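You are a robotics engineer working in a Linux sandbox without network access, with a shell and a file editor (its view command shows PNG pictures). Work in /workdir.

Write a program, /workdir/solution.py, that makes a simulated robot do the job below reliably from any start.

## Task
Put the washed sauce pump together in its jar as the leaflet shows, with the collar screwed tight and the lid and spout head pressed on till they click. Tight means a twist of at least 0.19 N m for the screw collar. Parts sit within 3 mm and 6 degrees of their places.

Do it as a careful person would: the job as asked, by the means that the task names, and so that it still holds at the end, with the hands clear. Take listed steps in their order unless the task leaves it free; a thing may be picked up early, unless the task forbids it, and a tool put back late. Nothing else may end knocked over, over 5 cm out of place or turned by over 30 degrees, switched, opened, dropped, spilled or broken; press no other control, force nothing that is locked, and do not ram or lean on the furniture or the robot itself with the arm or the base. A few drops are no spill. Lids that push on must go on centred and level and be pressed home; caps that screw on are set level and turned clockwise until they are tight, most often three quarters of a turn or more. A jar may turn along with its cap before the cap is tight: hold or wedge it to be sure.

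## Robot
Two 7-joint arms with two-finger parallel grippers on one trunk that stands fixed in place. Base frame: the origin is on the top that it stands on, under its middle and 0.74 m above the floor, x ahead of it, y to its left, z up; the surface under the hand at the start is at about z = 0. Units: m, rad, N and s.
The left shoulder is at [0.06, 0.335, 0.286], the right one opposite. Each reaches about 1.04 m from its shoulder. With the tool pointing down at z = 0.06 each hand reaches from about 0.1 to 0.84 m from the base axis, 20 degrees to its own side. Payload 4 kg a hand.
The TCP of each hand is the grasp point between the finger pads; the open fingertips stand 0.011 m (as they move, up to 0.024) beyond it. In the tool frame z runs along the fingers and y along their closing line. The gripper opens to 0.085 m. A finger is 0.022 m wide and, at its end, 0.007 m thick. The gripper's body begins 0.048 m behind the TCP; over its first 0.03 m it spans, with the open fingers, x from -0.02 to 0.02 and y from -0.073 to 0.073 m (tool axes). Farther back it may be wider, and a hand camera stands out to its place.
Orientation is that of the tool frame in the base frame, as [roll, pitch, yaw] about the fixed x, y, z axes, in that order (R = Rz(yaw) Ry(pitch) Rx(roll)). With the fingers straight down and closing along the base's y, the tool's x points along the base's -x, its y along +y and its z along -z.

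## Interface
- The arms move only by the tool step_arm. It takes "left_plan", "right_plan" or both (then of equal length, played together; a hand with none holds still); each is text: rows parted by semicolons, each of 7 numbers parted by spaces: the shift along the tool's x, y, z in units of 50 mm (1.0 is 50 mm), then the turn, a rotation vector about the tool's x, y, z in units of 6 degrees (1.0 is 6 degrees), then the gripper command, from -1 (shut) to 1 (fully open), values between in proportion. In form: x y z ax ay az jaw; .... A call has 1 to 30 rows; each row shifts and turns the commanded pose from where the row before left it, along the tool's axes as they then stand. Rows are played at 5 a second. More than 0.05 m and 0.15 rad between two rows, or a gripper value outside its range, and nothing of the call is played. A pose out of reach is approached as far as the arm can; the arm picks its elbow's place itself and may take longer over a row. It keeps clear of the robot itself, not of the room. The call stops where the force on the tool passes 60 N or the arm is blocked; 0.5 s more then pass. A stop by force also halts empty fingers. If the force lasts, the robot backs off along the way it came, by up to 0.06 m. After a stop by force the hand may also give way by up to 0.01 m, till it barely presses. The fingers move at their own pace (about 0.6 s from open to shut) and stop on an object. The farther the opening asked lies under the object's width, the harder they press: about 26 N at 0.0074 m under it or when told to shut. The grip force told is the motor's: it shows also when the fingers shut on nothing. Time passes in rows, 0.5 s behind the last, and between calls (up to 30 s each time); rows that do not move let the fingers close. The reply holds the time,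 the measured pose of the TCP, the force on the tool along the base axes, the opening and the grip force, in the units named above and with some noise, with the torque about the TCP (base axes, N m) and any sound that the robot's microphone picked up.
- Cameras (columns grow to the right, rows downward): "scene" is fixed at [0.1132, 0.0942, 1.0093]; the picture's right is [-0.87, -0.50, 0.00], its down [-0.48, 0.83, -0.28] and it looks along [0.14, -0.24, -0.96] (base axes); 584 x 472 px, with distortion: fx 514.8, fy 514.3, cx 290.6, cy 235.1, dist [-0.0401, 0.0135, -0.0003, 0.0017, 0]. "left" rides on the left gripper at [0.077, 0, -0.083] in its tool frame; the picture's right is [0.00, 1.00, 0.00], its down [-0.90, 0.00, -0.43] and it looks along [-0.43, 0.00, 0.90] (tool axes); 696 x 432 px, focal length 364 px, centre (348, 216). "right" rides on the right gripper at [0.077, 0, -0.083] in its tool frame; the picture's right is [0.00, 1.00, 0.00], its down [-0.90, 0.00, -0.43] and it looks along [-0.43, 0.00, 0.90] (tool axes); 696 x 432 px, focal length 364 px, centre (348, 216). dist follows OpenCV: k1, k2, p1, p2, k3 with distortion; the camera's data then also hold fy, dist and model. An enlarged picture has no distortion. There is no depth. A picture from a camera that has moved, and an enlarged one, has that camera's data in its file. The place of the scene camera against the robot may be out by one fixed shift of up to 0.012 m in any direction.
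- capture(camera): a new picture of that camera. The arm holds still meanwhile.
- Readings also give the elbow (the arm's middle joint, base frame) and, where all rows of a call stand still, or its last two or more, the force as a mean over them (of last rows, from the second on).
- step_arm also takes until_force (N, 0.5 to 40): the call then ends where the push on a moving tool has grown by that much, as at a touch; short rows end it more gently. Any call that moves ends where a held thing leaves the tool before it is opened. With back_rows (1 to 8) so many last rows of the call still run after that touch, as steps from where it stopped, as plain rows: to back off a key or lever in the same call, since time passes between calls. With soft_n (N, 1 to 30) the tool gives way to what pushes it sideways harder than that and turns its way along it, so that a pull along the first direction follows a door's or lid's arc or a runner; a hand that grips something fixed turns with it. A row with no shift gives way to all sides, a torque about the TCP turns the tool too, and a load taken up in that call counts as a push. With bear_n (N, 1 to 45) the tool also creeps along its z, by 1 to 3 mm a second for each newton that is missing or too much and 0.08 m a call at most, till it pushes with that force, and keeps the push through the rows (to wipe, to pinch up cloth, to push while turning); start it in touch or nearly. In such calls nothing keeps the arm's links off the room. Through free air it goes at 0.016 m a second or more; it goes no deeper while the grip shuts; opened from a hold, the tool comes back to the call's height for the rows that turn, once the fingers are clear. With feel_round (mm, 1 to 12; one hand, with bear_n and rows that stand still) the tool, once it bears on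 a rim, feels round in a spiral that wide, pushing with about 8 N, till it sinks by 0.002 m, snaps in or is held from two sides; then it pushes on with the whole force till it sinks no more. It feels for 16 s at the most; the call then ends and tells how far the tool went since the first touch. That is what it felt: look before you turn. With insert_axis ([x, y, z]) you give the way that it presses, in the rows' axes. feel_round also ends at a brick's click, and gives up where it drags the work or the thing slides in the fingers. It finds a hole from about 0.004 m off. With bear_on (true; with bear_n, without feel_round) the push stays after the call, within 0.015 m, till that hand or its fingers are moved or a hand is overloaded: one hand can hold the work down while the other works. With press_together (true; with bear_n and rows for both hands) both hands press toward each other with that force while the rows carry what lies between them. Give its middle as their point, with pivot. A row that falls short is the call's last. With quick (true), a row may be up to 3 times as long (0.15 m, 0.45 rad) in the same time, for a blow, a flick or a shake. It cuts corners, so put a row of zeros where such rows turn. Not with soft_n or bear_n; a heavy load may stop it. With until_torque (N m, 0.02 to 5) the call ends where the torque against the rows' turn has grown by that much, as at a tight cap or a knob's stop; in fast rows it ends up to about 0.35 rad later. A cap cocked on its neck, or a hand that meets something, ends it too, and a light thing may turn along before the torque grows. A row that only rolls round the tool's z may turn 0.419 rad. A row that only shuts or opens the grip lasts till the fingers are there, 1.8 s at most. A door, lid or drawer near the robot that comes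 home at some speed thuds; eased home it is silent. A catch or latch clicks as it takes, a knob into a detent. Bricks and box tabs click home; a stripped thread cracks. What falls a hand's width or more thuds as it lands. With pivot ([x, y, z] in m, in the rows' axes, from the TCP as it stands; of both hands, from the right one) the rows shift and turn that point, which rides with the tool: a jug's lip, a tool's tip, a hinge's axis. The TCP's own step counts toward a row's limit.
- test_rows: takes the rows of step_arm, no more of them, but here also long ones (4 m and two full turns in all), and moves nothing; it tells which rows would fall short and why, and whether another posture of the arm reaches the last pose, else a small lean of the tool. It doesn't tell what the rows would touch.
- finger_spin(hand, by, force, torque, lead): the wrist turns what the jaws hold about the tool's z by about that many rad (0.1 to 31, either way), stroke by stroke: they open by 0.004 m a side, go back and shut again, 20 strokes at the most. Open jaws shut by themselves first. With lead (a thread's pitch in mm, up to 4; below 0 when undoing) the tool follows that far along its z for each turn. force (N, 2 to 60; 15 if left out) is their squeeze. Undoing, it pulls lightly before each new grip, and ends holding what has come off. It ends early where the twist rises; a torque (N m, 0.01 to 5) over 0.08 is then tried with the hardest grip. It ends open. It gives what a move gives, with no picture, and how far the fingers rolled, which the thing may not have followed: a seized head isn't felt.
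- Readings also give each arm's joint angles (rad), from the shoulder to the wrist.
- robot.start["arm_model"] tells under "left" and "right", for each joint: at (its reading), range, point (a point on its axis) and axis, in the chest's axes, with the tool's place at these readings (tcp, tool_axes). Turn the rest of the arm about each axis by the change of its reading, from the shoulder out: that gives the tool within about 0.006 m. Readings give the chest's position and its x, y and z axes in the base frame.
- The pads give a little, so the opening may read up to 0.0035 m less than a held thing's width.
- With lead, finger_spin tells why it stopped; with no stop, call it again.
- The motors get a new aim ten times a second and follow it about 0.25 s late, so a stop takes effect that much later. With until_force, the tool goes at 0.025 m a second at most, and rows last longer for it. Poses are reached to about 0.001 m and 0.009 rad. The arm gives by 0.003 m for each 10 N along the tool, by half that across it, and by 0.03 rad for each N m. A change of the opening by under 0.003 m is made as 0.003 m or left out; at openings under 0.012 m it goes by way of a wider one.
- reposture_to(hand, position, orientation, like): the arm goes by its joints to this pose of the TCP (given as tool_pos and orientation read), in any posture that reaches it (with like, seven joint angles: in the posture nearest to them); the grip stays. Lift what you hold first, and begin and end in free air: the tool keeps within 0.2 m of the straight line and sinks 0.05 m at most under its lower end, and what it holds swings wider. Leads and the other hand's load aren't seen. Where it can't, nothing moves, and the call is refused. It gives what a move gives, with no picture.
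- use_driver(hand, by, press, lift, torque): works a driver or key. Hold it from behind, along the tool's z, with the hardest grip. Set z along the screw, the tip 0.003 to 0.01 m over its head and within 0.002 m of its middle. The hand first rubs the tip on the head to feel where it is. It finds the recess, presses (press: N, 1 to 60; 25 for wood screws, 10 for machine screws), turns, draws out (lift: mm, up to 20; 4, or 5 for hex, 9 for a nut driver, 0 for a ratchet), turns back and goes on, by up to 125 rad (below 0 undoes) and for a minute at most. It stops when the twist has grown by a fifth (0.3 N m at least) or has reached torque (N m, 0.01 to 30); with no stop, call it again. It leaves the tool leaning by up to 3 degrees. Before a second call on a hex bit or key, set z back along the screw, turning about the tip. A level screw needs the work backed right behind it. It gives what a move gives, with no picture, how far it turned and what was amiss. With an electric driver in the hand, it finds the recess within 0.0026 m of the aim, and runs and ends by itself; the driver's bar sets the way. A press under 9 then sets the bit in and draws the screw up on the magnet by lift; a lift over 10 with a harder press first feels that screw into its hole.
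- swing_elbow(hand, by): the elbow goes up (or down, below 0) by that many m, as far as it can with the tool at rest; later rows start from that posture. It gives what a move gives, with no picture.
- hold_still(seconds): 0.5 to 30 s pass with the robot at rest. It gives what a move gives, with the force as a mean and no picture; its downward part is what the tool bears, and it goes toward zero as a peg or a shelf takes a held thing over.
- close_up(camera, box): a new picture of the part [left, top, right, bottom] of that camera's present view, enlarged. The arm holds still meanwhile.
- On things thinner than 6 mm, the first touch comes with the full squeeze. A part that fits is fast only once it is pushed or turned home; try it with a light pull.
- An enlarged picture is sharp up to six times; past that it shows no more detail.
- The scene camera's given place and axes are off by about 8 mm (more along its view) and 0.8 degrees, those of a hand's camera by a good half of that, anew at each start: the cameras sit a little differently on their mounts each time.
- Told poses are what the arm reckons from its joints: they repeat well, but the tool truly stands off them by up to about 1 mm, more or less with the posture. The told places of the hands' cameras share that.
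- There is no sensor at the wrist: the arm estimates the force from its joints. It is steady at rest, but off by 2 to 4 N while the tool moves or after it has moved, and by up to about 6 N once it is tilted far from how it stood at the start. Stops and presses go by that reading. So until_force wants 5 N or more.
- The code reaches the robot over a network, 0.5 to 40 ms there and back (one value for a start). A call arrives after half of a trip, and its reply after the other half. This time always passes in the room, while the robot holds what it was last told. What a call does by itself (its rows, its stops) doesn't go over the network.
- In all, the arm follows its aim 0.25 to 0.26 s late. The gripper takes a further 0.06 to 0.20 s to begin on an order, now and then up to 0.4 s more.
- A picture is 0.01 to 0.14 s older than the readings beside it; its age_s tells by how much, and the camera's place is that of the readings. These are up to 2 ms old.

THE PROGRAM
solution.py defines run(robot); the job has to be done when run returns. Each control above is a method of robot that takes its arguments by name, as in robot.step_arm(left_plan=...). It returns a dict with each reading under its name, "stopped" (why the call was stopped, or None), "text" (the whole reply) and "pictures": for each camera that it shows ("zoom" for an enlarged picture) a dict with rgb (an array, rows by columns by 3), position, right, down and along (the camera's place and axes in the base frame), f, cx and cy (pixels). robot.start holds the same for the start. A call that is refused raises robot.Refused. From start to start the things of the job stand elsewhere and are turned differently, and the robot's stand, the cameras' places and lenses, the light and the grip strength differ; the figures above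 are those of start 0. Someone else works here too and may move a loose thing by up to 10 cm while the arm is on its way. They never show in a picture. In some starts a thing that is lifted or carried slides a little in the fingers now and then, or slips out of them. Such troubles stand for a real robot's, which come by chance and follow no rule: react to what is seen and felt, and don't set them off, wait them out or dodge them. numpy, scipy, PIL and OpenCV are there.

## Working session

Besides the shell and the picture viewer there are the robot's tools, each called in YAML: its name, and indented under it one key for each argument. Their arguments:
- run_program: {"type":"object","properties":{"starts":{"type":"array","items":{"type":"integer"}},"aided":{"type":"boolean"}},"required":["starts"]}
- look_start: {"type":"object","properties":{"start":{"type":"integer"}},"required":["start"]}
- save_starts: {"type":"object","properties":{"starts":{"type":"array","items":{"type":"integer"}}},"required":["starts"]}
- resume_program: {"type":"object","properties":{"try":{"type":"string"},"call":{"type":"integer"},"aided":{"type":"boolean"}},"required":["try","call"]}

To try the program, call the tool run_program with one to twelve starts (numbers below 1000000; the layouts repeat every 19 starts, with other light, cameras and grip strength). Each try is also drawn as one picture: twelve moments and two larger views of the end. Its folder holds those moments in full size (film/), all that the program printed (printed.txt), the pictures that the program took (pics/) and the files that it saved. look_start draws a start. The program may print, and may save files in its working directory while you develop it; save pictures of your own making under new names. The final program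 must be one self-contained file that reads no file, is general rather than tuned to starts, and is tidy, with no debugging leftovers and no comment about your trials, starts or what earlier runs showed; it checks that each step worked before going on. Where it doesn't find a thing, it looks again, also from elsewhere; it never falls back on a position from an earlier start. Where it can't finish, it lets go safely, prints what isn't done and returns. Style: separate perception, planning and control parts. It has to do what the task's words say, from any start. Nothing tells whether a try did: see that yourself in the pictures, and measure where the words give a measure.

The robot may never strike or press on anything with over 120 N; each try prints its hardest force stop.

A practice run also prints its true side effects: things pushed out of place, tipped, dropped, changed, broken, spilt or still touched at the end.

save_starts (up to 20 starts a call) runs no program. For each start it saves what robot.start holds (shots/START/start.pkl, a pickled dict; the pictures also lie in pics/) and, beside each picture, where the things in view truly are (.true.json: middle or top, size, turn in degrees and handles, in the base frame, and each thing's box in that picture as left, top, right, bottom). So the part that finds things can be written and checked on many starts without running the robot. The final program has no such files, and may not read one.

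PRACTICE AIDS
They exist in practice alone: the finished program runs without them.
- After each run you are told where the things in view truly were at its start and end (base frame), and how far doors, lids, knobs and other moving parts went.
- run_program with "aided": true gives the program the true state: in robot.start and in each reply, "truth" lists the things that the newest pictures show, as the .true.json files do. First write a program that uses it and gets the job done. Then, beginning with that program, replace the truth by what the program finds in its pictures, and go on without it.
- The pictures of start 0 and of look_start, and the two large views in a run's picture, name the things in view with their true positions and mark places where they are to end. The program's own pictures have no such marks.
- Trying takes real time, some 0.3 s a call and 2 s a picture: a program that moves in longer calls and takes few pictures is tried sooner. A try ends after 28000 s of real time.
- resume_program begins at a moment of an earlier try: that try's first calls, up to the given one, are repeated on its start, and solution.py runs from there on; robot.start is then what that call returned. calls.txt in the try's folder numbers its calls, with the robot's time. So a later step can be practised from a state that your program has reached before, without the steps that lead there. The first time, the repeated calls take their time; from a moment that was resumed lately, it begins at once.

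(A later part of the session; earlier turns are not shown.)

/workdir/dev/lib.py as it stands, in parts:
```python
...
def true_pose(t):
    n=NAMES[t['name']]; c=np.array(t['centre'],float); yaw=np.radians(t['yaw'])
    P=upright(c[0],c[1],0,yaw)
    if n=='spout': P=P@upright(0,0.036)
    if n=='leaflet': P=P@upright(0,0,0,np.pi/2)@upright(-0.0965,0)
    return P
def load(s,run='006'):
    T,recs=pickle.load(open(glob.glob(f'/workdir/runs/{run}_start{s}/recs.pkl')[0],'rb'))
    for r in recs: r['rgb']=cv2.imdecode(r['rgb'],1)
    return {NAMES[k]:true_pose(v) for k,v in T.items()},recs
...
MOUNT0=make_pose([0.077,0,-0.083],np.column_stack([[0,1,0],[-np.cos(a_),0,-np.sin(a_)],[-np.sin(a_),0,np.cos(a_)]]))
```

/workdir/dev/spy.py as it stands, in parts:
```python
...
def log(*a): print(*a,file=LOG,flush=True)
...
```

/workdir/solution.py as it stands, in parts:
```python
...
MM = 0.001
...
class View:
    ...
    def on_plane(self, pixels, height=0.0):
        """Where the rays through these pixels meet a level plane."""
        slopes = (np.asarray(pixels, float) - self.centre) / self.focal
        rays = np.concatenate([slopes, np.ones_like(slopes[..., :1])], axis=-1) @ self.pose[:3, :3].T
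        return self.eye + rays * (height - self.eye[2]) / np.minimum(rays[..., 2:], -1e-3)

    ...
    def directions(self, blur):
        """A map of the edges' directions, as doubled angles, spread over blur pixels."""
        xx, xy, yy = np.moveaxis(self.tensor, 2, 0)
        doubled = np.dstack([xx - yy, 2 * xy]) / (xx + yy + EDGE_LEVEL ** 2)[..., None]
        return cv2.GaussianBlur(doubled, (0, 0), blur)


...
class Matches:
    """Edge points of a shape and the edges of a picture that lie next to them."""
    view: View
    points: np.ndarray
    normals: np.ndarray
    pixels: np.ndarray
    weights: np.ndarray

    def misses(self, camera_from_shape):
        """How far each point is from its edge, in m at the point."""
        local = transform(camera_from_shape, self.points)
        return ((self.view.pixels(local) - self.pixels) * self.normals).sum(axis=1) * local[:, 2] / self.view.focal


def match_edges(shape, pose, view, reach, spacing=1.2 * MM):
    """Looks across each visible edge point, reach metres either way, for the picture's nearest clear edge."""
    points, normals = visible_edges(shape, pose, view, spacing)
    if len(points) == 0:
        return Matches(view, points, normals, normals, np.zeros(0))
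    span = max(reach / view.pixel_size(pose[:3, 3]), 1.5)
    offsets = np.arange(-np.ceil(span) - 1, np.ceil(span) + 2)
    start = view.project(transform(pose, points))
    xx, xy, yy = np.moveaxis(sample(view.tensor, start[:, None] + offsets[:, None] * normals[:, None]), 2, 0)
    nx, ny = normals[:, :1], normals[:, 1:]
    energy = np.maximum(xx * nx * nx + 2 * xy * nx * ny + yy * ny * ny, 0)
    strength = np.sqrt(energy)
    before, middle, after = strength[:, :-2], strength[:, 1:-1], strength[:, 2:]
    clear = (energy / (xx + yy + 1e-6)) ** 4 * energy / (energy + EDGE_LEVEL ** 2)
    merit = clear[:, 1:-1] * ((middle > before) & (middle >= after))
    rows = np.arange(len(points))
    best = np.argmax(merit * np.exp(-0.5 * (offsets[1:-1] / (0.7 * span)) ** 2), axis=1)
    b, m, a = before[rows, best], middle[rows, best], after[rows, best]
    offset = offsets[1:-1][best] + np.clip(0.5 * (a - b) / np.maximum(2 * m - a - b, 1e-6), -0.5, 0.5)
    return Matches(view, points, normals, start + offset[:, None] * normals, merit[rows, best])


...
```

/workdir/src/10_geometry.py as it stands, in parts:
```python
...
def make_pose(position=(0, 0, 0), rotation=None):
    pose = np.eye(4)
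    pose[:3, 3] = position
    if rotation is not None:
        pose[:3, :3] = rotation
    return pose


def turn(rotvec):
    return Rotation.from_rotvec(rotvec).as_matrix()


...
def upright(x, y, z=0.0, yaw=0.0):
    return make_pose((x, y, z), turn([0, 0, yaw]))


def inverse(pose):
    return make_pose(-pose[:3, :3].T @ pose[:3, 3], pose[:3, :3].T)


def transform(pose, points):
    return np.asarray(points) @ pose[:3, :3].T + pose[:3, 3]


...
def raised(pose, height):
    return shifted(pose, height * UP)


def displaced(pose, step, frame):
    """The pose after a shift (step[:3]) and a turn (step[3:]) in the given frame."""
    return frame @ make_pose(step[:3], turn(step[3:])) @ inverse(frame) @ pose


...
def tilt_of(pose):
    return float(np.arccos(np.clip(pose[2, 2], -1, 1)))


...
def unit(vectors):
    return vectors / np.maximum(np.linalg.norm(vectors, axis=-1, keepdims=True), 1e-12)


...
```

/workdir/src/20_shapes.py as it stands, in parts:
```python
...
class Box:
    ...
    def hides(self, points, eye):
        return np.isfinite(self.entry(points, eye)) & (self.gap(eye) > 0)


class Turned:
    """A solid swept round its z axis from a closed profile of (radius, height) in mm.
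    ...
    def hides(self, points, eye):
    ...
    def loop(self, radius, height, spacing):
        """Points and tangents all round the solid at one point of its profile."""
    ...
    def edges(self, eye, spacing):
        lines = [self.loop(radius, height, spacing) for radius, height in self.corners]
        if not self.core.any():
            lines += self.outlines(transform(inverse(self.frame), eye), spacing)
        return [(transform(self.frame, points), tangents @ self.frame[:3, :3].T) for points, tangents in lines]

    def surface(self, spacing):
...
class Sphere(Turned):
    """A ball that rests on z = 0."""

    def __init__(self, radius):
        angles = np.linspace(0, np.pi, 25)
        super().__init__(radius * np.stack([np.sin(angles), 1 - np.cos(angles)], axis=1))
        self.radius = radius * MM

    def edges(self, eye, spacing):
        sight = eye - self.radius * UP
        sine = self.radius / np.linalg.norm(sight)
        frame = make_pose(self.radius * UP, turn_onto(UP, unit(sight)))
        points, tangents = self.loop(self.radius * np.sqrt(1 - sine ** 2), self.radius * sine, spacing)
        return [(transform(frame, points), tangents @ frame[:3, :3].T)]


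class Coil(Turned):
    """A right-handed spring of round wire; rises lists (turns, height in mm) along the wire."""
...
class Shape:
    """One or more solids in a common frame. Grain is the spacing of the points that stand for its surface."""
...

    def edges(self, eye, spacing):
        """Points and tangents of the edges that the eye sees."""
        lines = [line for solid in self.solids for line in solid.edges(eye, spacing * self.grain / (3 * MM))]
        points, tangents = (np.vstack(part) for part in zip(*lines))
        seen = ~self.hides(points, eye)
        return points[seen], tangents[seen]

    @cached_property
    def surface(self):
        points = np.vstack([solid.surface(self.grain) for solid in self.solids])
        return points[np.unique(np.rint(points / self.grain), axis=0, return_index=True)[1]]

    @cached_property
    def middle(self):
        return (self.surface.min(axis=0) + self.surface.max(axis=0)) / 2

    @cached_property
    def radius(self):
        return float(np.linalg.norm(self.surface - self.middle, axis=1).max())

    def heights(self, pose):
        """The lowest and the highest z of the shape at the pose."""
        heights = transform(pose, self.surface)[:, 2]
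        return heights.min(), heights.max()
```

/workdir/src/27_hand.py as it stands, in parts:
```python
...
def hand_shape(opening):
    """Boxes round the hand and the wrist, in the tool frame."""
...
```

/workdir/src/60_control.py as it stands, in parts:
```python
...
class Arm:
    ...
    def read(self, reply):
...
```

```bash
cd /workdir && python3 - <<'E'
import re
p='src/10_geometry.py'; s=open(p).read()
s=s.replace('''def displaced(pose, step, frame):''','''def turned(pose, angle, centre=None):
    """The pose after a turn about the vertical through the centre, or through its own origin."""
    return displaced(pose, [0, 0, 0, 0, 0, angle], make_pose(pose[:3, 3] if centre is None else centre))


def displaced(pose, step, frame):''')
open(p,'w').write(s)

p='src/20_shapes.py'; s=open(p).read()
s=s.replace('''    def heights(self, pose):
        """The lowest and the highest z of the shape at the pose."""
        heights = transform(pose, self.surface)[:, 2]
        return heights.min(), heights.max()''','''    @cached_property
    def samples(self):
        """A few dozen points from all over the surface."""
        return self.surface[np.linspace(0, len(self.surface) - 1, 40).astype(int)]

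    def heights(self, pose):
        """The lowest and the highest z of the shape at the pose."""
        heights = transform(pose, self.surface)[:, 2]
        return heights.min(), heights.max()

    def resting(self, rotation):
        """The pose in which the shape, turned like this, rests on z = 0 with its middle over the origin."""
        pose = make_pose(-rotation @ self.middle, rotation)
        return raised(pose, -self.heights(pose)[0])''')
open(p,'w').write(s)
E
cat > src/25_parts.py <<'E'

# ======================================================================================
# The things of the job. Each has its origin under its axis, where it meets the table when it stands.
# ======================================================================================

@dataclass
class Thing:
    """Period is the turn after which a standing thing looks the same, 0 where it is round.

    Falls are the other ways in which it can come to rest, as degrees about its y and then its x axis.
    """
    shape: Shape
    colour: str
    period: float = 0.0
    falls: tuple = ()

    @cached_property
    def lies(self):
        """Its poses at rest, the standing one first."""
        return [self.shape.resting(Rotation.from_euler("yx", fall, degrees=True).as_matrix())
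                for fall in ((0, 0), *self.falls)]

    def middle(self, pose):
        return transform(pose, self.shape.middle)


def lying_along(start, direction):
    """A frame at start (in mm) whose z axis runs in the given direction of the y-z plane."""
    return make_pose(np.array(start) * MM, turn([np.arctan2(-direction[0], direction[1]), 0, 0]))


ON_SIDE, OVERTURNED = (90, 0), (180, 0)
THINGS = dict(
    jar=Thing(Shape(Turned([(0, 0), (14, 0), (14, 9), (13, 10), (0, 10)], core=(63, 63)),
                    Turned([(4, 10), (10, 10), (10, 99), (9, 100), (5, 100), (4, 99)], core=(50, 50), blank=(0,))),
              "grey", np.pi / 2),
    leaflet=Thing(Shape(Turned([(0, -2), (1, -2), (1, 0), (0, 0)], core=(152, 209), blank=(1,),
                               frame=make_pose((0.0765, 0, 0.1335), turn([0, -np.radians(60), 0]))), grain=0.012),
                  "grey", 2 * np.pi),
    lid=Thing(Shape(Turned([(0, 8), (11, 8), (11, 12), (9, 14), (0, 14)], core=(50, 50)),
                    Turned([(1, 0), (3.5, 0), (3.5, 8), (1, 8)], core=(50, 50)),
                    Turned([(16.3, 8), (22.2, 8), (22.2, 14), (22.2, 33), (21.2, 34), (18.3, 34), (16.3, 32)],
                           blank=(0, 1))),
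              "grey", np.pi / 2),
    spout=Thing(Shape(Turned([(8.6, 0), (18, 0), (19, 1), (19, 30), (17, 32), (0, 32), (0, 14), (6, 14), (6, 2.5)]),
                      Turned([(0, 0), (5.2, 0), (5.2, 60), (0, 60)], frame=lying_along((0, -18, 22), (-1, 0)),
                             blank=(1, 2)),
                      Turned([(0, 0), (5.2, 0), (5.2, 13), (0, 13)], frame=lying_along((0, -80.5, 20), (-0.45, -0.9)),
                             blank=(1,))),
                "red", 2 * np.pi, ((90, 9), (-90, 9), OVERTURNED)),
    bush=Thing(Shape(Turned([(8.6, 0), (11.4, 0), (12.4, 1), (12.4, 8), (20.4, 8), (20.4, 16.6), (20, 17),
                             (6.8, 17), (6.4, 16.6), (6.4, 2.2)])),
               "blue", 0, (ON_SIDE, OVERTURNED)),
    ring=Thing(Shape(Turned([(8.6, 0), (13.5, 0), (13.9, 0.4), (13.9, 15.6), (13.5, 16), (8.6, 16),
                             (6.7, 14.1), (6.7, 1.9)])),
               "yellow", 0, (ON_SIDE,)),
    collar=Thing(Shape(Turned([(23, 0), (28, 0), (28, 34.5), (26.5, 36), (10.3, 36), (9.8, 35.5), (9.8, 32), (23, 32)])),
                 "grey", 0, (ON_SIDE, OVERTURNED)),
    barrel=Thing(Shape(Turned([(0, 0), (13, 0), (16, 3), (16, 114), (20.8, 114), (20.8, 121.6), (20.4, 122),
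                               (14.7, 122), (12.7, 120), (12.7, 10), (0, 10)], blank=(9,))),
                 "grey", 0, ((87.5, 0),)),
    rest=Thing(Shape(Turned([(0, 0), (1, 0), (1, 10), (0, 10)], core=(24, 24)),
                     Turned([(5.5, 10), (9.3, 10), (9.3, 20), (5.5, 20)], blank=(0,))),
               "plain", np.pi / 2),
    spring=Thing(Shape(Coil(11, 1, [(0, 1), (1, 3), (9, 55), (10, 57)])), "plain", 2 * np.pi, (ON_SIDE,)),
    plunger=Thing(Shape(Turned([(0, 0), (10.4, 0), (12.4, 2), (12.4, 16), (6, 16), (6, 94.2), (4.2, 96), (0, 96)])),
                  "plain", 0, ((94.7, 0),)),
    ball=Thing(Shape(Sphere(9)), "plain"),
)

POST = Shape(Turned([(0, 0), (52, 0), (52, 300), (0, 300)]), grain=0.01)
TRUNK = Shape(Turned([(0, 0), (65, 0), (65, 300), (0, 300)]), grain=0.01)
FIXTURES = [(POST, upright(0.06, 0.335)), (POST, upright(0.06, -0.335)), (TRUNK, upright(0, 0))]
E
cat > src/30_edges.py <<'E'

# ======================================================================================
# Perception: fitting the shapes to the edges and colours of a picture
# ======================================================================================

EDGE_LEVEL = 4.0        # an edge this many times as strong as the picture's grain counts half
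COLOURS = dict(         # least and greatest tint, measured from that of the table
    grey=((-0.8, -0.12), (-0.15, 0.12)), plain=((-0.8, -0.12), (0.3, 0.12)),
    blue=((-9, -9), (-0.7, 9)), yellow=((0, 0.15), (9, 9)), red=((0, -9), (9, -0.15)))


def tint_of(rgb):
    """For each pixel, red against blue and green against both, whatever its brightness."""
    red, green, blue = np.moveaxis(np.log(cv2.GaussianBlur(np.asarray(rgb, np.float32), (0, 0), 1.0) + 8), 2, 0)
    return np.dstack([red - blue, green - (red + blue) / 2])


def sample(image, pixels):
    pixels = pixels.astype(np.float32)
    return cv2.remap(image, pixels[..., 0], pixels[..., 1], cv2.INTER_LINEAR)


class View:
    """A picture with the pose of its camera. Screens are the (shape, pose) that may stand in the way."""

    def __init__(self, picture, pose, table_tint=0.0):
        self.rgb = np.asarray(picture["rgb"], np.float32)
        self.pose, self.screens, self.blurred = pose, [], {}
        self.focal = picture["f"]
        self.centre = np.array([picture["cx"], picture["cy"]]) - 0.5
        self.size = np.array(self.rgb.shape[1::-1])
        self.tint = tint_of(self.rgb) - table_tint
        image = cv2.GaussianBlur(np.log(self.rgb + 25), (0, 0), 0.9)
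        gx, gy = (cv2.Scharr(image, cv2.CV_32F, *order) / 32 for order in ((1, 0), (0, 1)))
        products = np.dstack([(gx * gx).sum(axis=2), (gx * gy).sum(axis=2), (gy * gy).sum(axis=2)])
        grain = np.median(products[..., 0] + products[..., 2])
        self.gradients = products / np.float32(np.clip(grain, 0.003 ** 2, 0.012 ** 2))

    @property
    def eye(self):
        return self.pose[:3, 3]

    def behind(self, screens):
        """The same view with these screens."""
        view = copy(self)
        view.screens = list(screens)
        return view

    def cleared(self, height):
        """The same view with no edges or colours left where its screens hide a level top."""
        columns, rows = np.meshgrid(*(np.arange(2, size, 4) for size in self.size))
        hidden = self.hidden(self.on_plane(np.column_stack([columns.ravel(), rows.ravel()]), height + MM))
        hidden = cv2.dilate(hidden.reshape(rows.shape).astype(np.uint8), np.ones((3, 3), np.uint8))
        hidden = cv2.resize(hidden, self.size, interpolation=cv2.INTER_NEAREST)[..., None] > 0
        view = self.behind([])
        view.gradients, view.tint, view.blurred = self.gradients * ~hidden, np.where(hidden, np.nan, self.tint), {}
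        return view

    def pixels(self, local):
        return local[..., :2] / np.maximum(local[..., 2:], 1e-3) * self.focal + self.centre

    def project(self, points):
        return self.pixels(transform(inverse(self.pose), points))

    def on_plane(self, pixels, height):
        """Where the rays through these pixels meet a level plane."""
        slopes = (pixels - self.centre) / self.focal
        rays = np.column_stack([slopes, np.ones(len(slopes))]) @ self.pose[:3, :3].T
        return self.eye + rays * (height - self.eye[2]) / np.minimum(rays[:, 2:], -1e-3)

    def pixel_size(self, point):
        return np.linalg.norm(point - self.eye) / self.focal

    def covers(self, points):
        pixels = self.project(points)
        return np.all((pixels > 3) & (pixels < self.size - 4), axis=-1)

    def hidden(self, points):
        hidden = np.zeros(len(points), bool)
        for shape, pose in self.screens:
            to_shape = inverse(pose)
            hidden[~hidden] = shape.hides(transform(to_shape, points[~hidden]), transform(to_shape, self.eye))
        return hidden

    def shows(self, points):
        return self.covers(points) & ~self.hidden(points)

    def directions(self, blur):
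        """A map of the edges' directions, as doubled angles, spread over blur pixels."""
        if blur not in self.blurred:
            xx, xy, yy = np.moveaxis(self.gradients, 2, 0)
            doubled = np.dstack([xx - yy, 2 * xy]) / (xx + yy + EDGE_LEVEL ** 2)[..., None]
            self.blurred[blur] = cv2.GaussianBlur(doubled, (0, 0), blur)
        return self.blurred[blur]

    def coloured(self, colour):
        """A map that is 1 where the picture has this colour."""
        least, greatest = COLOURS[colour]
        return np.all((self.tint > least) & (self.tint < greatest), axis=2).astype(np.float32)


def visible_edges(shape, pose, view, spacing):
    """The shape's edges that nothing hides: points in its own frame and normals in the picture."""
    points, tangents = shape.edges(transform(inverse(pose), view.eye), spacing)
    seen = ~view.hidden(transform(pose, points))
    points, tangents = points[seen], tangents[seen]
    along = unit(view.project(transform(pose, points + 1e-4 * tangents)) - view.project(transform(pose, points)))
    return points, along[:, ::-1] * [1, -1]


@dataclass
class Matches:
    """Edge points of a shape and the edges of a picture that lie next to them."""
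    view: View
    points: np.ndarray
    normals: np.ndarray
    pixels: np.ndarray
    weights: np.ndarray

    def misses(self, camera_from_shape):
        """How far each point is from its edge, in m at the point."""
        local = transform(camera_from_shape, self.points)
        return ((self.view.pixels(local) - self.pixels) * self.normals).sum(axis=1) * local[:, 2] / self.view.focal

    def residuals(self, camera_from_shape, scale):
        """Misses whose squares grow slowly beyond the scale, so that stray edges count for little."""
        misses = self.misses(camera_from_shape)
        weights = self.weights * 40 / max(self.weights.sum(), 20)
        return np.sign(misses) * np.sqrt(weights * np.log1p((misses / scale) ** 2))


def match_edges(shape, pose, view, reach, spacing=1.2 * MM):
    """Looks across each visible edge point, reach metres either way, for the picture's nearest clear edge."""
    points, normals = visible_edges(shape, pose, view, spacing)
    covered = view.covers(transform(pose, points))
    points, normals = points[covered], normals[covered]
    if len(points) == 0:
        return Matches(view, points, normals, normals, np.zeros(0))
    span = max(reach / view.pixel_size(transform(pose, points).mean(axis=0)), 1.5)
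    offsets = np.arange(-np.ceil(span) - 1, np.ceil(span) + 2)
    start = view.project(transform(pose, points))
    xx, xy, yy = np.moveaxis(sample(view.gradients, start[:, None] + offsets[:, None] * normals[:, None]), 2, 0)
    nx, ny = normals[:, :1], normals[:, 1:]
    energy = np.maximum(xx * nx * nx + 2 * xy * nx * ny + yy * ny * ny, 0)
    strength = np.sqrt(energy)
    before, middle, after = strength[:, :-2], strength[:, 1:-1], strength[:, 2:]
    clear = (energy / (xx + yy + 1e-6)) ** 4 * energy / (energy + EDGE_LEVEL ** 2)
    merit = clear[:, 1:-1] * ((middle > before) & (middle >= after))
    rows = np.arange(len(points))
    best = np.argmax(merit * np.exp(-0.5 * (offsets[1:-1] / (0.7 * span)) ** 2), axis=1)
    b, m, a = before[rows, best], middle[rows, best], after[rows, best]
    offset = offsets[1:-1][best] + np.clip(0.5 * (a - b) / np.maximum(2 * m - a - b, 1e-6), -0.5, 0.5)
    return Matches(view, points, normals, start + offset[:, None] * normals, merit[rows, best])


@dataclass
class Fit:
    """Where a thing was found, and the share of its visible edges that the picture bears out."""
    pose: np.ndarray
    support: float


def judge(thing, pose, view):
    """How well the view bears out that the thing is at the pose."""
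    tolerance = max(0.4 * MM, thing.shape.radius / 100, 1.2 * view.pixel_size(thing.middle(pose)))
    found = match_edges(thing.shape, pose, view, tolerance)
    close = np.abs(found.misses(inverse(view.pose) @ pose)) < tolerance
    points = transform(pose, thing.shape.surface)
    points = points[view.shows(points)]
    if len(close) < 15 or len(points) == 0:
        return Fit(pose, 0.0)
    colour_share = sample(view.coloured(thing.colour), view.project(points[:30000, None])).mean()
    return Fit(pose, float((found.weights * close).mean() * min(2 * colour_share, 1)))


def refine(thing, pose, view, frame, spread, reach):
    """Moves the thing onto edges within reach. Spread tells how free each shift and turn in the frame is."""
    spread, step, to_camera = np.asarray(spread, float), np.zeros(6), inverse(view.pose)
    for scale in np.geomspace(reach, max(reach / 8, 0.3 * MM), 4):
        found = match_edges(thing.shape, displaced(pose, step * spread, frame), view, scale)

        def residuals(values):
            return [*found.residuals(to_camera @ displaced(pose, values * spread, frame), scale / 2), *values]

        step = least_squares(residuals, step, max_nfev=8).x
    return judge(thing, displaced(pose, step * spread, frame), view)


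def search(thing, pose, view, shifts, blur):
    """The best of the pose's shifted copies, by a rough score that forgives errors of blur metres."""
    points, normals = visible_edges(thing.shape, pose, view, max(2 * MM, blur))
    if len(points) < 8:
        return Fit(pose, 0.0)
    blur = max(round(2 * blur / view.pixel_size(thing.middle(pose))) / 2, 1.0)
    doubled = np.stack([normals[:, 0] ** 2 - normals[:, 1] ** 2, 2 * normals[:, 0] * normals[:, 1]], axis=1)
    pixels = view.project(transform(pose, points) + shifts[:, None])
    scores = (sample(view.directions(blur), pixels) * doubled).sum(axis=2).mean(axis=1)
    return Fit(shifted(pose, shifts[np.argmax(scores)]), float(scores.max()))


def best_of(fits):
    return max(fits, key=lambda fit: fit.support)


def lattice(reach, step, directions=(AHEAD, LEFT)):
    """Shifts along the directions, as far as reach either way."""
    run = np.arange(-np.ceil(reach / step), np.ceil(reach / step) + 1) * step
    return np.array(list(product(run, repeat=len(directions)))) @ np.array(directions)


def is_standing(pose):
    return tilt_of(pose) < 0.5


def turns_of(thing, pose, step, reach=np.pi):
    """The pose and its turns about the vertical that differ by step metres at the thing's rim."""
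    period = 2 * np.pi if abs(pose[2, 2]) < 0.9 else thing.period
    rim = np.linalg.norm((transform(pose, thing.shape.surface) - thing.middle(pose))[:, :2], axis=1).max()
    reach = min(reach, period / 2)
    count = int(np.ceil(reach * rim / step))
    return [turned(pose, angle, thing.middle(pose)) for angle in np.linspace(-reach, reach, 2 * count + 1)]


def scan(thing, lies, view, region, height=0.0):
    """Rough places, the best first, where the view may show the thing in one of these lies on a level top."""
    view, tile = view.cleared(height), 0.12
    step = np.clip(thing.shape.radius / 12, 2.5 * MM, 10 * MM)
    coloured, shifts = view.coloured(thing.colour), lattice(tile / 2, step)
    poses = [pose for lie in lies for pose in turns_of(thing, raised(lie, height), 2.5 * step)]
    fits = []
    for x, y in product(*(np.arange(low + tile / 2, high + tile / 2, tile) for low, high in region)):
        if not sample(coloured, view.project(thing.middle(poses[0]) + (x, y, 0) + shifts[:, None])).any():
            continue
        for pose in (shifted(pose, (x, y, 0)) for pose in poses):
            shares = sample(coloured, view.project(transform(pose, thing.shape.samples) + shifts[:, None]))
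            likely = shifts[shares.mean(axis=1) > 0.45]
            if len(likely):
                fits.append(search(thing, pose, view, likely, 0.6 * step))
    return sorted(fits, key=lambda fit: -fit.support)


def fit_resting(thing, guess, view, reach):
    """The best fit, within reach of the guess, of a thing that rests on a level top."""
    step = max(reach / 8, MM)
    swing = np.pi if thing.shape.radius < 0.04 else 1.5 * reach / thing.shape.radius
    rough = best_of(search(thing, pose, view, lattice(reach, step), step)
                    for pose in turns_of(thing, guess, 3 * step, swing)).pose
    frame = make_pose(thing.middle(rough), rough[:3, :3])
    if is_standing(rough):
        return refine(thing, rough, view, frame, (0.01, 0.01, 0.4 * MM, 0.003, 0.003, 0.5), 2 * step)
    return refine(thing, rough, view, frame, (0.005, 0.005, 0.005, 0.1, 0.1, 0.5), 2 * step)
E
sed -i 's/^    P=upright(c\[0\],c\[1\],0,yaw)$/    P=upright(c[0],c[1],0,yaw)/' dev/lib.py
cat > dev/t14.py <<'E'
from lib import *
from multiprocessing import Pool
REG=((0.04,0.62),(-0.55,0.55))
def one(s):
    T,recs=load(s); out=[]
    for hand in ('left','right'):
        sv=[r for r in recs if r['kind']=='survey' and r['hand']==hand][:3]; wood=None
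        for k,r in enumerate(sv):
            tp=make_pose(r['tp'],r['tR'])
            if wood is None: wood=np.median(tint_of(r['rgb'])[:250,150:550].reshape(-1,2),0)
            v0=View(r,tp@MOUNT0,wood); known=[(hand_shape(0.085),tp)]+FIXTURES
            for n,th in THINGS.items():
                v=v0.behind(known); t0=time.time()
                fs=scan(th,th.lies[:1],v,REG if n!='leaflet' else ((0.45,0.8),(-0.36,0.36))); dt=time.time()-t0
                P=T[n]; vis=v.behind(known+[(THINGS[m].shape,T[m]) for m in T if m!=n]).shows(transform(P,th.shape.surface)).mean()
                err=[np.linalg.norm(th.middle(f.pose)-th.middle(P)) for f in fs]
                good=[f for f,e in zip(fs,err) if e<0.02]; bad=[f for f,e in zip(fs,err) if e>=0.02+th.shape.radius*.5]
                rank=next((i for i,e in enumerate(err) if e<0.02),-1)
                g=fit_resting(th,good[0].pose,v,0.008) if good else None; b=fit_resting(th,bad[0].pose,v,0.008) if bad else None
                out.append((n,s,hand,k,vis,rank,good[0].support if good else 0,bad[0].support if bad else 0,g.support if g else 0,b.support if b else 0,dt))
                if vis>0.3: known.append((th.shape,(g.pose if g and g.support>0.25 else P)))
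    return out
if __name__=='__main__':
    with Pool(2) as p: out=sum(p.map(one,[int(a) for a in sys.argv[1:]]),[])
    pickle.dump(out,open('v/t14.pkl','wb'))
    f=lambda a,q:' '.join(f'{x:.2f}' for x in np.percentile(a,q)) if len(a) else '-'
    for n in THINGS:
        o=[x for x in out if x[0]==n]; g=[x for x in o if x[4]>(0.9 if n!='leaflet' else 0.45)]
        print(f'{n:8s} vis {len(g)}/{len(o)} first {sum(x[5]==0 for x in g)} none {sum(x[5]<0 for x in g)} scan true',f([x[6] for x in g],[0,10,50]),'false',f([x[7] for x in o],[50,90,100]),'| fit true',f([x[8] for x in g],[0,10,50]),'false',f([x[9] for x in o],[50,90,100]),'| t',f([x[10] for x in o],[50,100]))
E
export OMP_NUM_THREADS=1; time python3 dev/t14.py 19 22
```

```text
jar      vis 10/12 first 10 none 0 scan true 0.40 0.41 0.45 false 0.19 0.26 0.27 | fit true 0.56 0.59 0.67 false 0.29 0.43 0.74 | t 0.68 0.95
leaflet  vis 4/12 first 1 none 0 scan true 0.06 0.08 0.13 false 0.10 0.15 0.16 | fit true 0.25 0.44 0.92 false 0.21 0.79 0.88 | t 0.36 0.51
lid      vis 8/12 first 8 none 0 scan true 0.46 0.48 0.52 false 0.10 0.21 0.22 | fit true 0.51 0.56 0.63 false 0.14 0.27 0.29 | t 0.45 0.83
spout    vis 9/12 first 9 none 0 scan true 0.48 0.49 0.54 false 0.36 0.42 0.45 | fit true 0.65 0.66 0.68 false 0.49 0.60 0.79 | t 0.27 0.40
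bush     vis 7/12 first 7 none 0 scan true 0.74 0.76 0.79 false 0.00 0.00 0.00 | fit true 0.71 0.73 0.78 false 0.00 0.00 0.15 | t 0.10 0.11
ring     vis 10/12 first 10 none 0 scan true 0.70 0.73 0.76 false 0.00 0.00 0.00 | fit true 0.70 0.71 0.75 false 0.00 0.00 0.00 | t 0.11 0.12
collar   vis 7/12 first 7 none 0 scan true 0.62 0.63 0.69 false 0.16 0.51 0.54 | fit true 0.74 0.75 0.80 false 0.23 0.53 0.54 | t 0.19 0.27
barrel   vis 4/12 first 4 none 0 scan true 0.45 0.46 0.54 false 0.10 0.13 0.17 | fit true 0.73 0.75 0.78 false 0.13 0.21 0.21 | t 0.13 0.16
rest     vis 7/12 first 7 none 0 scan true 0.57 0.57 0.61 false 0.18 0.23 0.24 | fit true 0.71 0.72 0.76 false 0.22 0.31 0.37 | t 5.56 6.73
spring   vis 7/12 first 1 none 0 scan true 0.09 0.10 0.18 false 0.21 0.28 0.31 | fit true 0.22 0.24 0.29 false 0.17 0.24 0.31 | t 14.06 17.01
plunger  vis 5/12 first 5 none 0 scan true 0.35 0.35 0.37 false 0.16 0.21 0.25 | fit true 0.55 0.56 0.62 false 0.19 0.24 0.26 | t 0.38 0.43
ball     vis 11/12 first 11 none 0 scan true 0.39 0.40 0.44 false 0.26 0.40 0.50 | fit true 0.00 0.00 0.18 false 0.39 0.47 0.87 | t 0.35 0.38
real	2m45.861s
user	5m7.030s
sys	0m12.561s
```

```bash
cd /workdir && python3 - <<'E'
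import sys; sys.path.insert(0,'dev')
from lib import *
ims=[]
for s in [19,20,21,22,23,24]:
    T,recs=load(s)
    for n in ('ball','spring','plunger'):
        th=THINGS[n]; k=0
        for r in recs:
            if r['kind']!='survey': continue
            tp=make_pose(r['tp'],r['tR']); v=View(r,tp@MOUNT0).behind([(hand_shape(.085),tp)])
            c=th.middle(T[n]); u=v.project(c).astype(int)
            if v.shows(transform(T[n],th.shape.surface)).all() and 40<u[0]<650 and 40<u[1]<390:
                ims.append(cv2.resize(r['rgb'][u[1]-36:u[1]+36,u[0]-36:u[0]+36,::-1],None,fx=2.5,fy=2.5,interpolation=cv2.INTER_CUBIC)); k+=1
                if k==3: break
        while k<3: ims.append(np.zeros((180,180,3),np.uint8)); k+=1
cv2.imwrite('v/a.png',tile(ims,9))
E
```

```text
(no output)
```

View /workdir/v/a.png

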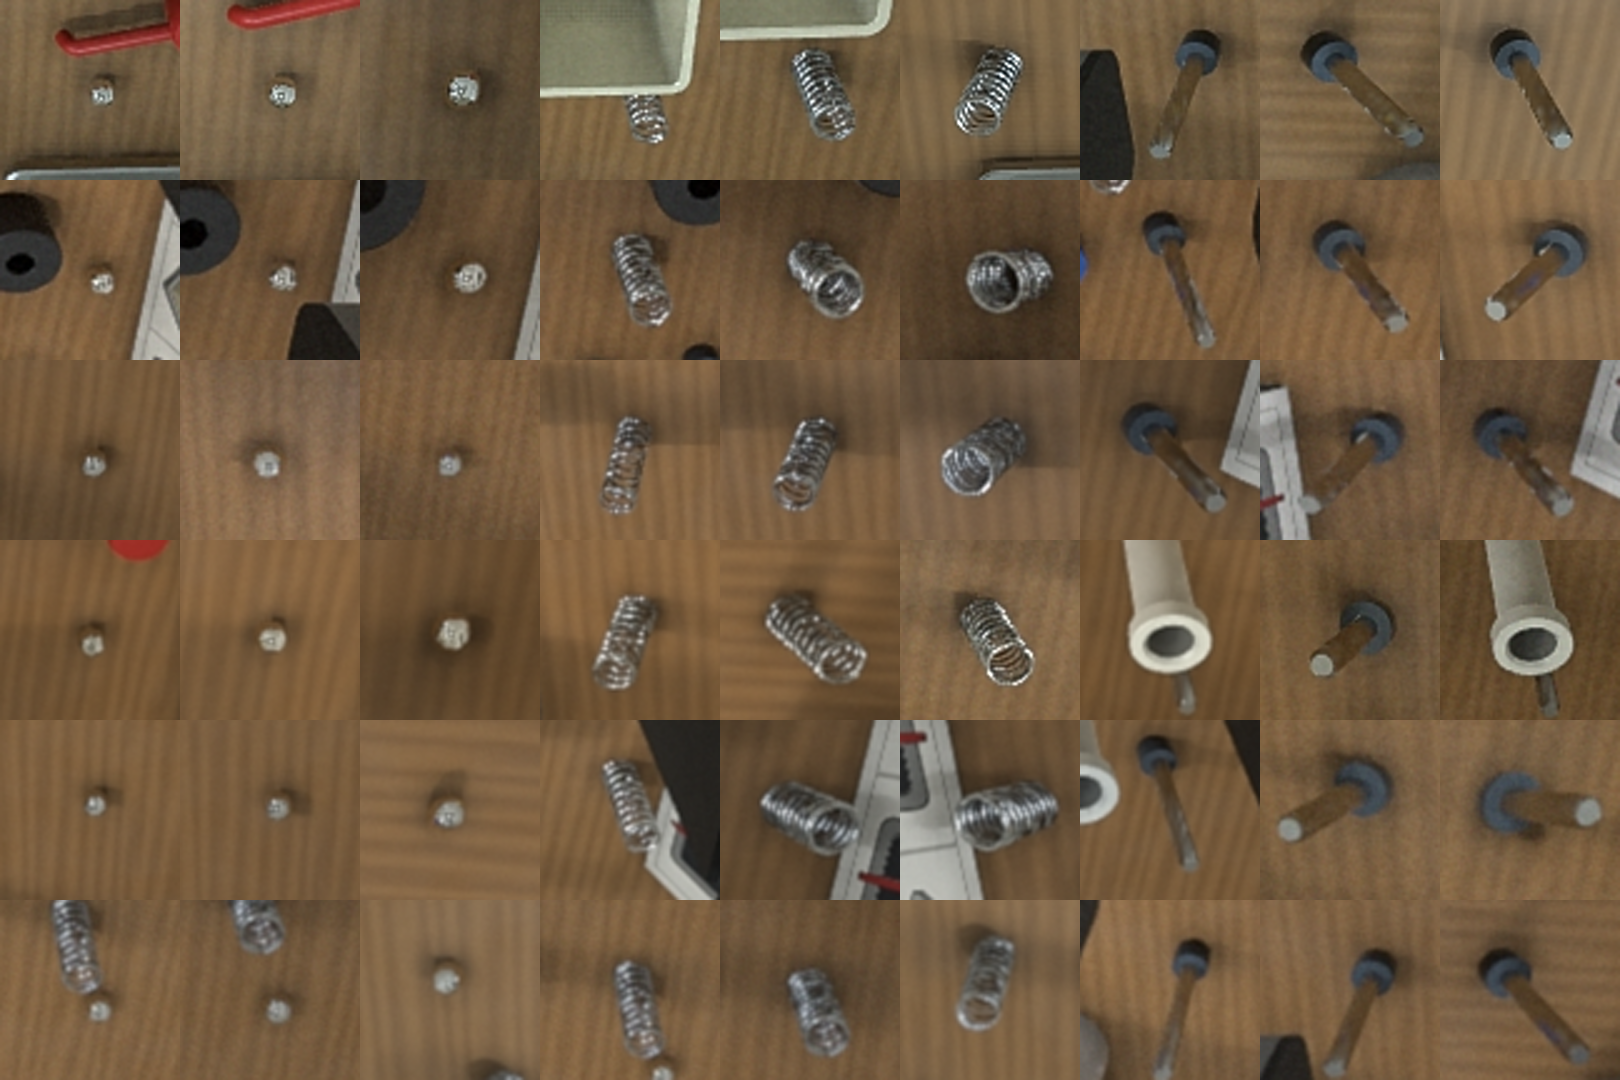

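```bash
cd /workdir && python3 - <<'E'
p='src/20_shapes.py'; s=open(p).read()
s=s.replace('''    """A ball that rests on z = 0."""''','''    """A polished ball that rests on z = 0. Besides its outline it shows the horizon, mirrored."""''')
s=s.replace('''        return [(transform(frame, points), tangents @ frame[:3, :3].T)]
''','''        normals = unit(unit(sight) + unit(self.loop(self.radius, 0, spacing)[0]))
        return [(transform(frame, points), tangents @ frame[:3, :3].T),
                (self.radius * (UP + normals), unit(np.roll(normals, -1, axis=0) - np.roll(normals, 1, axis=0)))]
''')
open(p,'w').write(s)
p='src/25_parts.py'; s=open(p).read()
s=s.replace('''(10, 57)])), "plain"''','''(10, 57)])), "grey"''')
open(p,'w').write(s)
p='src/30_edges.py'; s=open(p).read()
a=s.index('def search('); b=s.index('def best_of')
s=s[:a]+'''def search(thing, pose, view, shifts, blur, head_starts=0.0):
    """The best of the pose's shifted copies, by a rough score that forgives errors of blur metres."""
    points, normals = visible_edges(thing.shape, pose, view, max(2 * MM, blur))
    if len(points) < 8:
        return Fit(pose, 0.0)
    blur = max(round(2 * blur / view.pixel_size(thing.middle(pose))) / 2, 1.0)
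    doubled = np.stack([normals[:, 0] ** 2 - normals[:, 1] ** 2, 2 * normals[:, 0] * normals[:, 1]], axis=1)
    pixels = view.project(transform(pose, points) + shifts[:, None])
    scores = (sample(view.directions(blur), pixels) * doubled).sum(axis=2).mean(axis=1) + head_starts
    return Fit(shifted(pose, shifts[np.argmax(scores)]), float(scores.max()))


'''+s[b:]
a=s.index('def scan('); b=s.index('def fit_resting')
s=s[:a]+'''def scan(thing, lies, view, region, height=0.0):
    """Rough places, the best first, where the view may show the thing in one of these lies on a level top."""
    view, tile = view.cleared(height), 0.12
    step = np.clip(thing.shape.radius / 9, 2.5 * MM, 8 * MM)
    coloured, shifts = view.coloured(thing.colour), lattice(tile / 2, step)
    poses = [pose for lie in lies for pose in turns_of(thing, raised(lie, height), 2.5 * step)]
    fits = []
    for x, y in product(*(np.arange(low + tile / 2, high + tile / 2, tile) for low, high in region)):
        if not sample(coloured, view.project(thing.middle(poses[0]) + (x, y, 0) + shifts[:, None])).any():
            continue
        for pose in (shifted(pose, (x, y, 0)) for pose in poses):
            pixels = view.project(transform(pose, thing.shape.samples) + shifts[:, None])
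            inside = sample(coloured, pixels).mean(axis=1)
            likely = inside > 0.45
            if likely.any():
                around = sample(coloured, 2 * pixels[likely] - pixels[likely].mean(axis=1, keepdims=True))
                contrast = inside[likely] - around.mean(axis=1)
                fits.append(search(thing, pose, view, shifts[likely], 0.6 * step, contrast / 2))
    places = []
    for fit in sorted(fits, key=lambda fit: -fit.support):
        if all(np.linalg.norm(thing.middle(fit.pose) - thing.middle(other.pose)) > 0.01 for other in places):
            places.append(fit)
    return places


'''+s[b:]
open(p,'w').write(s)
E
export OMP_NUM_THREADS=1; time python3 dev/t14.py 19 20 21 22 23 24
```

```text
jar      vis 28/36 first 28 none 0 scan true 0.68 0.75 0.84 false 0.44 0.51 0.61 | fit true 0.51 0.56 0.71 false 0.22 0.43 0.74 | t 1.00 1.57
leaflet  vis 10/36 first 3 none 0 scan true 0.26 0.29 0.35 false 0.28 0.37 0.45 | fit true 0.11 0.19 0.90 false 0.17 0.43 0.82 | t 0.62 1.24
lid      vis 21/36 first 21 none 0 scan true 0.72 0.78 0.84 false 0.25 0.45 0.51 | fit true 0.48 0.53 0.63 false 0.14 0.27 0.29 | t 0.39 0.74
spout    vis 20/36 first 20 none 0 scan true 0.64 0.67 0.74 false 0.51 0.59 0.62 | fit true 0.61 0.63 0.67 false 0.44 0.53 0.80 | t 0.18 0.32
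bush     vis 23/36 first 23 none 0 scan true 1.07 1.09 1.13 false 0.00 0.00 0.00 | fit true 0.63 0.70 0.76 false 0.00 0.00 0.15 | t 0.11 0.12
ring     vis 22/36 first 22 none 0 scan true 1.02 1.06 1.10 false 0.00 0.00 0.24 | fit true 0.68 0.69 0.72 false 0.00 0.00 0.15 | t 0.10 0.13
collar   vis 22/36 first 21 none 0 scan true 0.85 0.89 0.97 false 0.42 0.87 0.99 | fit true 0.70 0.71 0.77 false 0.27 0.55 0.57 | t 0.16 0.21
barrel   vis 18/36 first 18 none 0 scan true 0.29 0.67 0.80 false 0.25 0.30 0.40 | fit true 0.60 0.63 0.71 false 0.12 0.20 0.29 | t 0.12 0.15
rest     vis 21/36 first 21 none 0 scan true 0.48 0.49 0.54 false 0.29 0.34 0.41 | fit true 0.65 0.71 0.75 false 0.23 0.34 0.59 | t 2.57 3.05
spring   vis 28/36 first 22 none 0 scan true 0.20 0.34 0.47 false 0.36 0.48 0.53 | fit true 0.16 0.20 0.28 false 0.12 0.20 0.30 | t 0.74 1.28
plunger  vis 18/36 first 10 none 0 scan true 0.24 0.26 0.31 false 0.31 0.36 0.40 | fit true 0.45 0.53 0.60 false 0.18 0.26 0.29 | t 0.27 0.31
ball     vis 28/36 first 28 none 0 scan true 0.36 0.48 0.57 false 0.34 0.44 0.49 | fit true 0.37 0.43 0.52 false 0.24 0.37 0.46 | t 0.52 0.58
real	3m10.200s
user	6m12.534s
sys	0m1.456s
```

```bash
cd /workdir && python3 - <<'E'
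p='src/30_edges.py'; s=open(p).read()
s=s.replace('''    grey=((-0.8, -0.12), (-0.15, 0.12)), plain=((-0.8, -0.12), (0.3, 0.12)),
''','''    wood=((-0.15, -0.06), (0.3, 0.06)), grey=((-0.8, -0.12), (-0.15, 0.12)), plain=((-0.8, -0.12), (0.3, 0.12)),
''')
s=s.replace("self.pose, self.screens, self.blurred = pose, [], {}","self.pose, self.screens, self.maps = pose, [], {}")
s=s.replace("view.gradients, view.tint, view.blurred =","view.gradients, view.tint, view.maps =")
s=s.replace("self.blurred","self.maps")
s=s.replace('''        least, greatest = COLOURS[colour]
        return np.all((self.tint > least) & (self.tint < greatest), axis=2).astype(np.float32)
''','''        if colour not in self.maps:
            least, greatest = COLOURS[colour]
            self.maps[colour] = np.all((self.tint > least) & (self.tint < greatest), axis=2).astype(np.float32)
        return self.maps[colour]
''')
s=s.replace('''    def cleared(self, height):''','''    def corrected(self, correction):
        """The same view from a camera that sits a little differently on its mount."""
        view = copy(self)
        view.pose = self.pose @ correction
        return view

    def cleared(self, height):''')
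a=s.index('def scan(')
s=s[:a].rstrip()+'\n'
open(p,'w').write(s)
E
cat > src/35_finding.py <<'E'
def glance(thing, pose, view, shifts):
    """Like search, for a wide view that has been cleared: the thing's colour counts as well as its edges."""
    pixels = view.project(transform(pose, thing.shape.samples) + shifts[:, None])
    likely = sample(view.coloured(thing.colour), pixels).mean(axis=1) > 0.3
    if not likely.any():
        return Fit(pose, 0.0)
    inside = pixels[likely]
    around = 2 * inside - inside.mean(axis=1, keepdims=True)
    contrast = (sample(view.coloured("wood"), around) - sample(view.coloured("wood"), inside)).mean(axis=1)
    return search(thing, pose, view, shifts[likely], 0.6 * thing.coarse_step, contrast / 2)


def rate(thing, pose, views):
    """How well wide views, taken together, bear out that the thing is near the pose. None if they cannot tell."""
    total, count = 0.0, 0.0
    for view in views:
        share = view.shows(transform(pose, thing.shape.samples)).mean()
        if share > 0.3:
            total += glance(thing, pose, view, lattice(6 * MM, thing.coarse_step)).support
            count += share
    return total / (count + 0.3) if count > 0.8 else None


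def scan(thing, lies, views, region, height=0.0):
    """Rough places, the best first, where wide views show the thing in one of these lies on a level top."""
    tile, places = 0.12, []
    shifts = lattice(tile / 2, thing.coarse_step)
    poses = [pose for lie in lies for pose in turns_of(thing, raised(lie, height), 2.5 * thing.coarse_step)]
    centres = [(x, y, 0) for x, y in product(*(np.arange(low, high, tile) + tile / 2 for low, high in region))]
    for view in (view.cleared(height) for view in views):
        fits = [glance(thing, shifted(pose, centre), view, shifts) for centre in centres
                if sample(view.coloured(thing.colour), view.project(thing.middle(poses[0]) + centre + shifts[None])).any()
                for pose in poses]
        places += distinct(thing, fits)[:3]
    return distinct(thing, [Fit(fit.pose, rate(thing, fit.pose, views) or 0.0) for fit in places])


def distinct(thing, fits):
    """The fits, the best first, without those that lie right next to a better one."""
    kept = []
    for fit in sorted(fits, key=lambda fit: -fit.support):
        middle = thing.middle(fit.pose)
        if fit.support > 0 and all(np.linalg.norm(middle - thing.middle(other.pose)) > 0.01 for other in kept):
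            kept.append(fit)
    return kept


def fit_resting(thing, guess, view, reach):
    """The best fit, within reach of the guess, of a thing that rests on a level top."""
    step = max(reach / 8, MM)
    swing = np.pi if thing.shape.radius < 0.04 else 1.5 * reach / thing.shape.radius
    rough = best_of(search(thing, pose, view, lattice(reach, step), step)
                    for pose in turns_of(thing, guess, 3 * step, swing)).pose
    frame = make_pose(thing.middle(rough), rough[:3, :3])
    if is_standing(rough):
        return refine(thing, rough, view, frame, (0.01, 0.01, 0.4 * MM, 0.003, 0.003, 0.5), 2 * step)
    return refine(thing, rough, view, frame, (0.005, 0.005, 0.005, 0.1, 0.1, 0.5), 2 * step)
E
python3 - <<'E'
p='/workdir/src/25_parts.py'; s=open(p).read()
s=s.replace('''    def middle(self, pose):''','''    @property
    def coarse_step(self):
        """The step at which a wide view is searched for it."""
        return float(np.clip(self.shape.radius / 9, 2.5 * MM, 8 * MM))

    def middle(self, pose):''')
open(p,'w').write(s)
E
cat > dev/t14.py <<'E'
from lib import *
from multiprocessing import Pool
REG=((0.04,0.62),(-0.6,0.6))
def one(s):
    T,recs=load(s); out=[]; views=[]
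    for hand in ('left','right'):
        sv=[r for r in recs if r['kind']=='survey' and r['hand']==hand][:3]; wood=None
        for k,r in enumerate(sv):
            tp=make_pose(r['tp'],r['tR'])
            if wood is None: wood=np.median(tint_of(r['rgb'])[:250,150:550].reshape(-1,2),0)
            views.append(View(r,tp@MOUNT0,wood).behind([(hand_shape(0.085),tp)]+FIXTURES))
    for n,th in THINGS.items():
        t0=time.time()
        fs=scan(th,th.lies[:1],views,REG if n!='leaflet' else ((0.45,0.8),(-0.36,0.36))); dt=time.time()-t0
        P=T[n]; err=[np.linalg.norm(th.middle(f.pose)-th.middle(P)) for f in fs]
        good=[f for f,e in zip(fs,err) if e<0.02]; bad=[f for f,e in zip(fs,err) if e>=0.02+th.shape.radius*.5]
        rank=next((i for i,e in enumerate(err) if e<0.02),-1)
        out.append((n,s,rank,good[0].support if good else 0,bad[0].support if bad else 0,err[0],dt))
        views=[v.behind(v.screens+[(th.shape,fs[0].pose)]) for v in views]
    return out
if __name__=='__main__':
    with Pool(2) as p: out=sum(p.map(one,[int(a) for a in sys.argv[1:]]),[])
    f=lambda a,q:' '.join(f'{x:.2f}' for x in np.percentile(a,q)) if len(a) else '-'
    for n in THINGS:
        o=[x for x in out if x[0]==n]
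        print(f'{n:8s} ranks',[x[2] for x in o],'true',f([x[3] for x in o],[0,10,50]),'false',f([x[4] for x in o],[50,90,100]),'err',f([x[5]*1e3 for x in o],[50,100]),'| t',f([x[6] for x in o],[50,100]))
E
export OMP_NUM_THREADS=1; time python3 dev/t14.py 12 19 20 21 22 23 24 25 26 27 28 29
```

```text
jar      ranks [0, 0, 0, 0, 0, 0, 0, 0, 0, 0, 0, 0] true 0.68 0.70 0.73 false 0.29 0.35 0.45 err 4.47 11.18 | t 9.05 11.45
leaflet  ranks [0, 0, 0, 0, 0, 0, 1, 0, 0, 0, 0, 0] true 0.46 0.62 0.71 false 0.29 0.50 0.52 err 5.55 20.38 | t 6.90 8.58
lid      ranks [0, 0, 0, 0, 0, 0, 1, 0, 0, 0, 0, 0] true 0.69 0.72 0.75 false 0.15 0.24 0.81 err 6.11 491.29 | t 3.64 4.63
spout    ranks [0, 0, 0, 0, 0, 0, 0, 0, 0, 0, 0, 0] true 0.59 0.60 0.68 false 0.52 0.58 0.58 err 5.41 11.33 | t 1.67 2.73
bush     ranks [0, 0, 0, 0, 0, 0, 0, 0, 0, 0, 0, 0] true 0.93 0.94 1.01 false 0.00 0.00 0.09 err 5.84 11.88 | t 0.92 1.31
ring     ranks [0, 0, 0, 0, 0, 0, 0, 0, 0, 0, 0, 0] true 0.41 0.71 1.01 false 0.00 0.07 0.20 err 6.60 11.42 | t 0.84 1.03
collar   ranks [0, 0, 0, 0, 0, 0, 0, 0, 0, 0, 0, 0] true 0.65 0.76 0.87 false 0.39 0.56 0.66 err 4.03 8.04 | t 1.62 1.73
barrel   ranks [0, 0, 0, 0, 0, 0, 0, 0, 0, 0, 0, 0] true 0.64 0.67 0.72 false 0.23 0.33 0.40 err 5.48 13.81 | t 1.21 1.31
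rest     ranks [4, 3, 1, 1, 3, 3, 0, 2, 7, 6, 1, 4] true 0.44 0.45 0.51 false 0.75 0.88 1.02 err 187.94 518.10 | t 16.49 17.73
spring   ranks [0, 0, 0, 0, 1, 3, 0, 0, 0, 0, 0, 1] true 0.28 0.38 0.47 false 0.31 0.44 0.59 err 6.24 667.72 | t 5.76 6.60
plunger  ranks [1, 1, 1, 1, 6, 0, 0, 0, 1, 1, 0, 0] true 0.24 0.36 0.41 false 0.39 0.50 0.68 err 186.20 558.06 | t 2.20 2.41
ball     ranks [0, 0, 0, 1, 0, 0, 0, 1, 1, 0, 0, 0] true 0.51 0.57 0.66 false 0.56 0.65 0.71 err 8.31 337.69 | t 3.70 4.10
real	5m34.897s
user	10m41.799s
sys	0m9.546s
```

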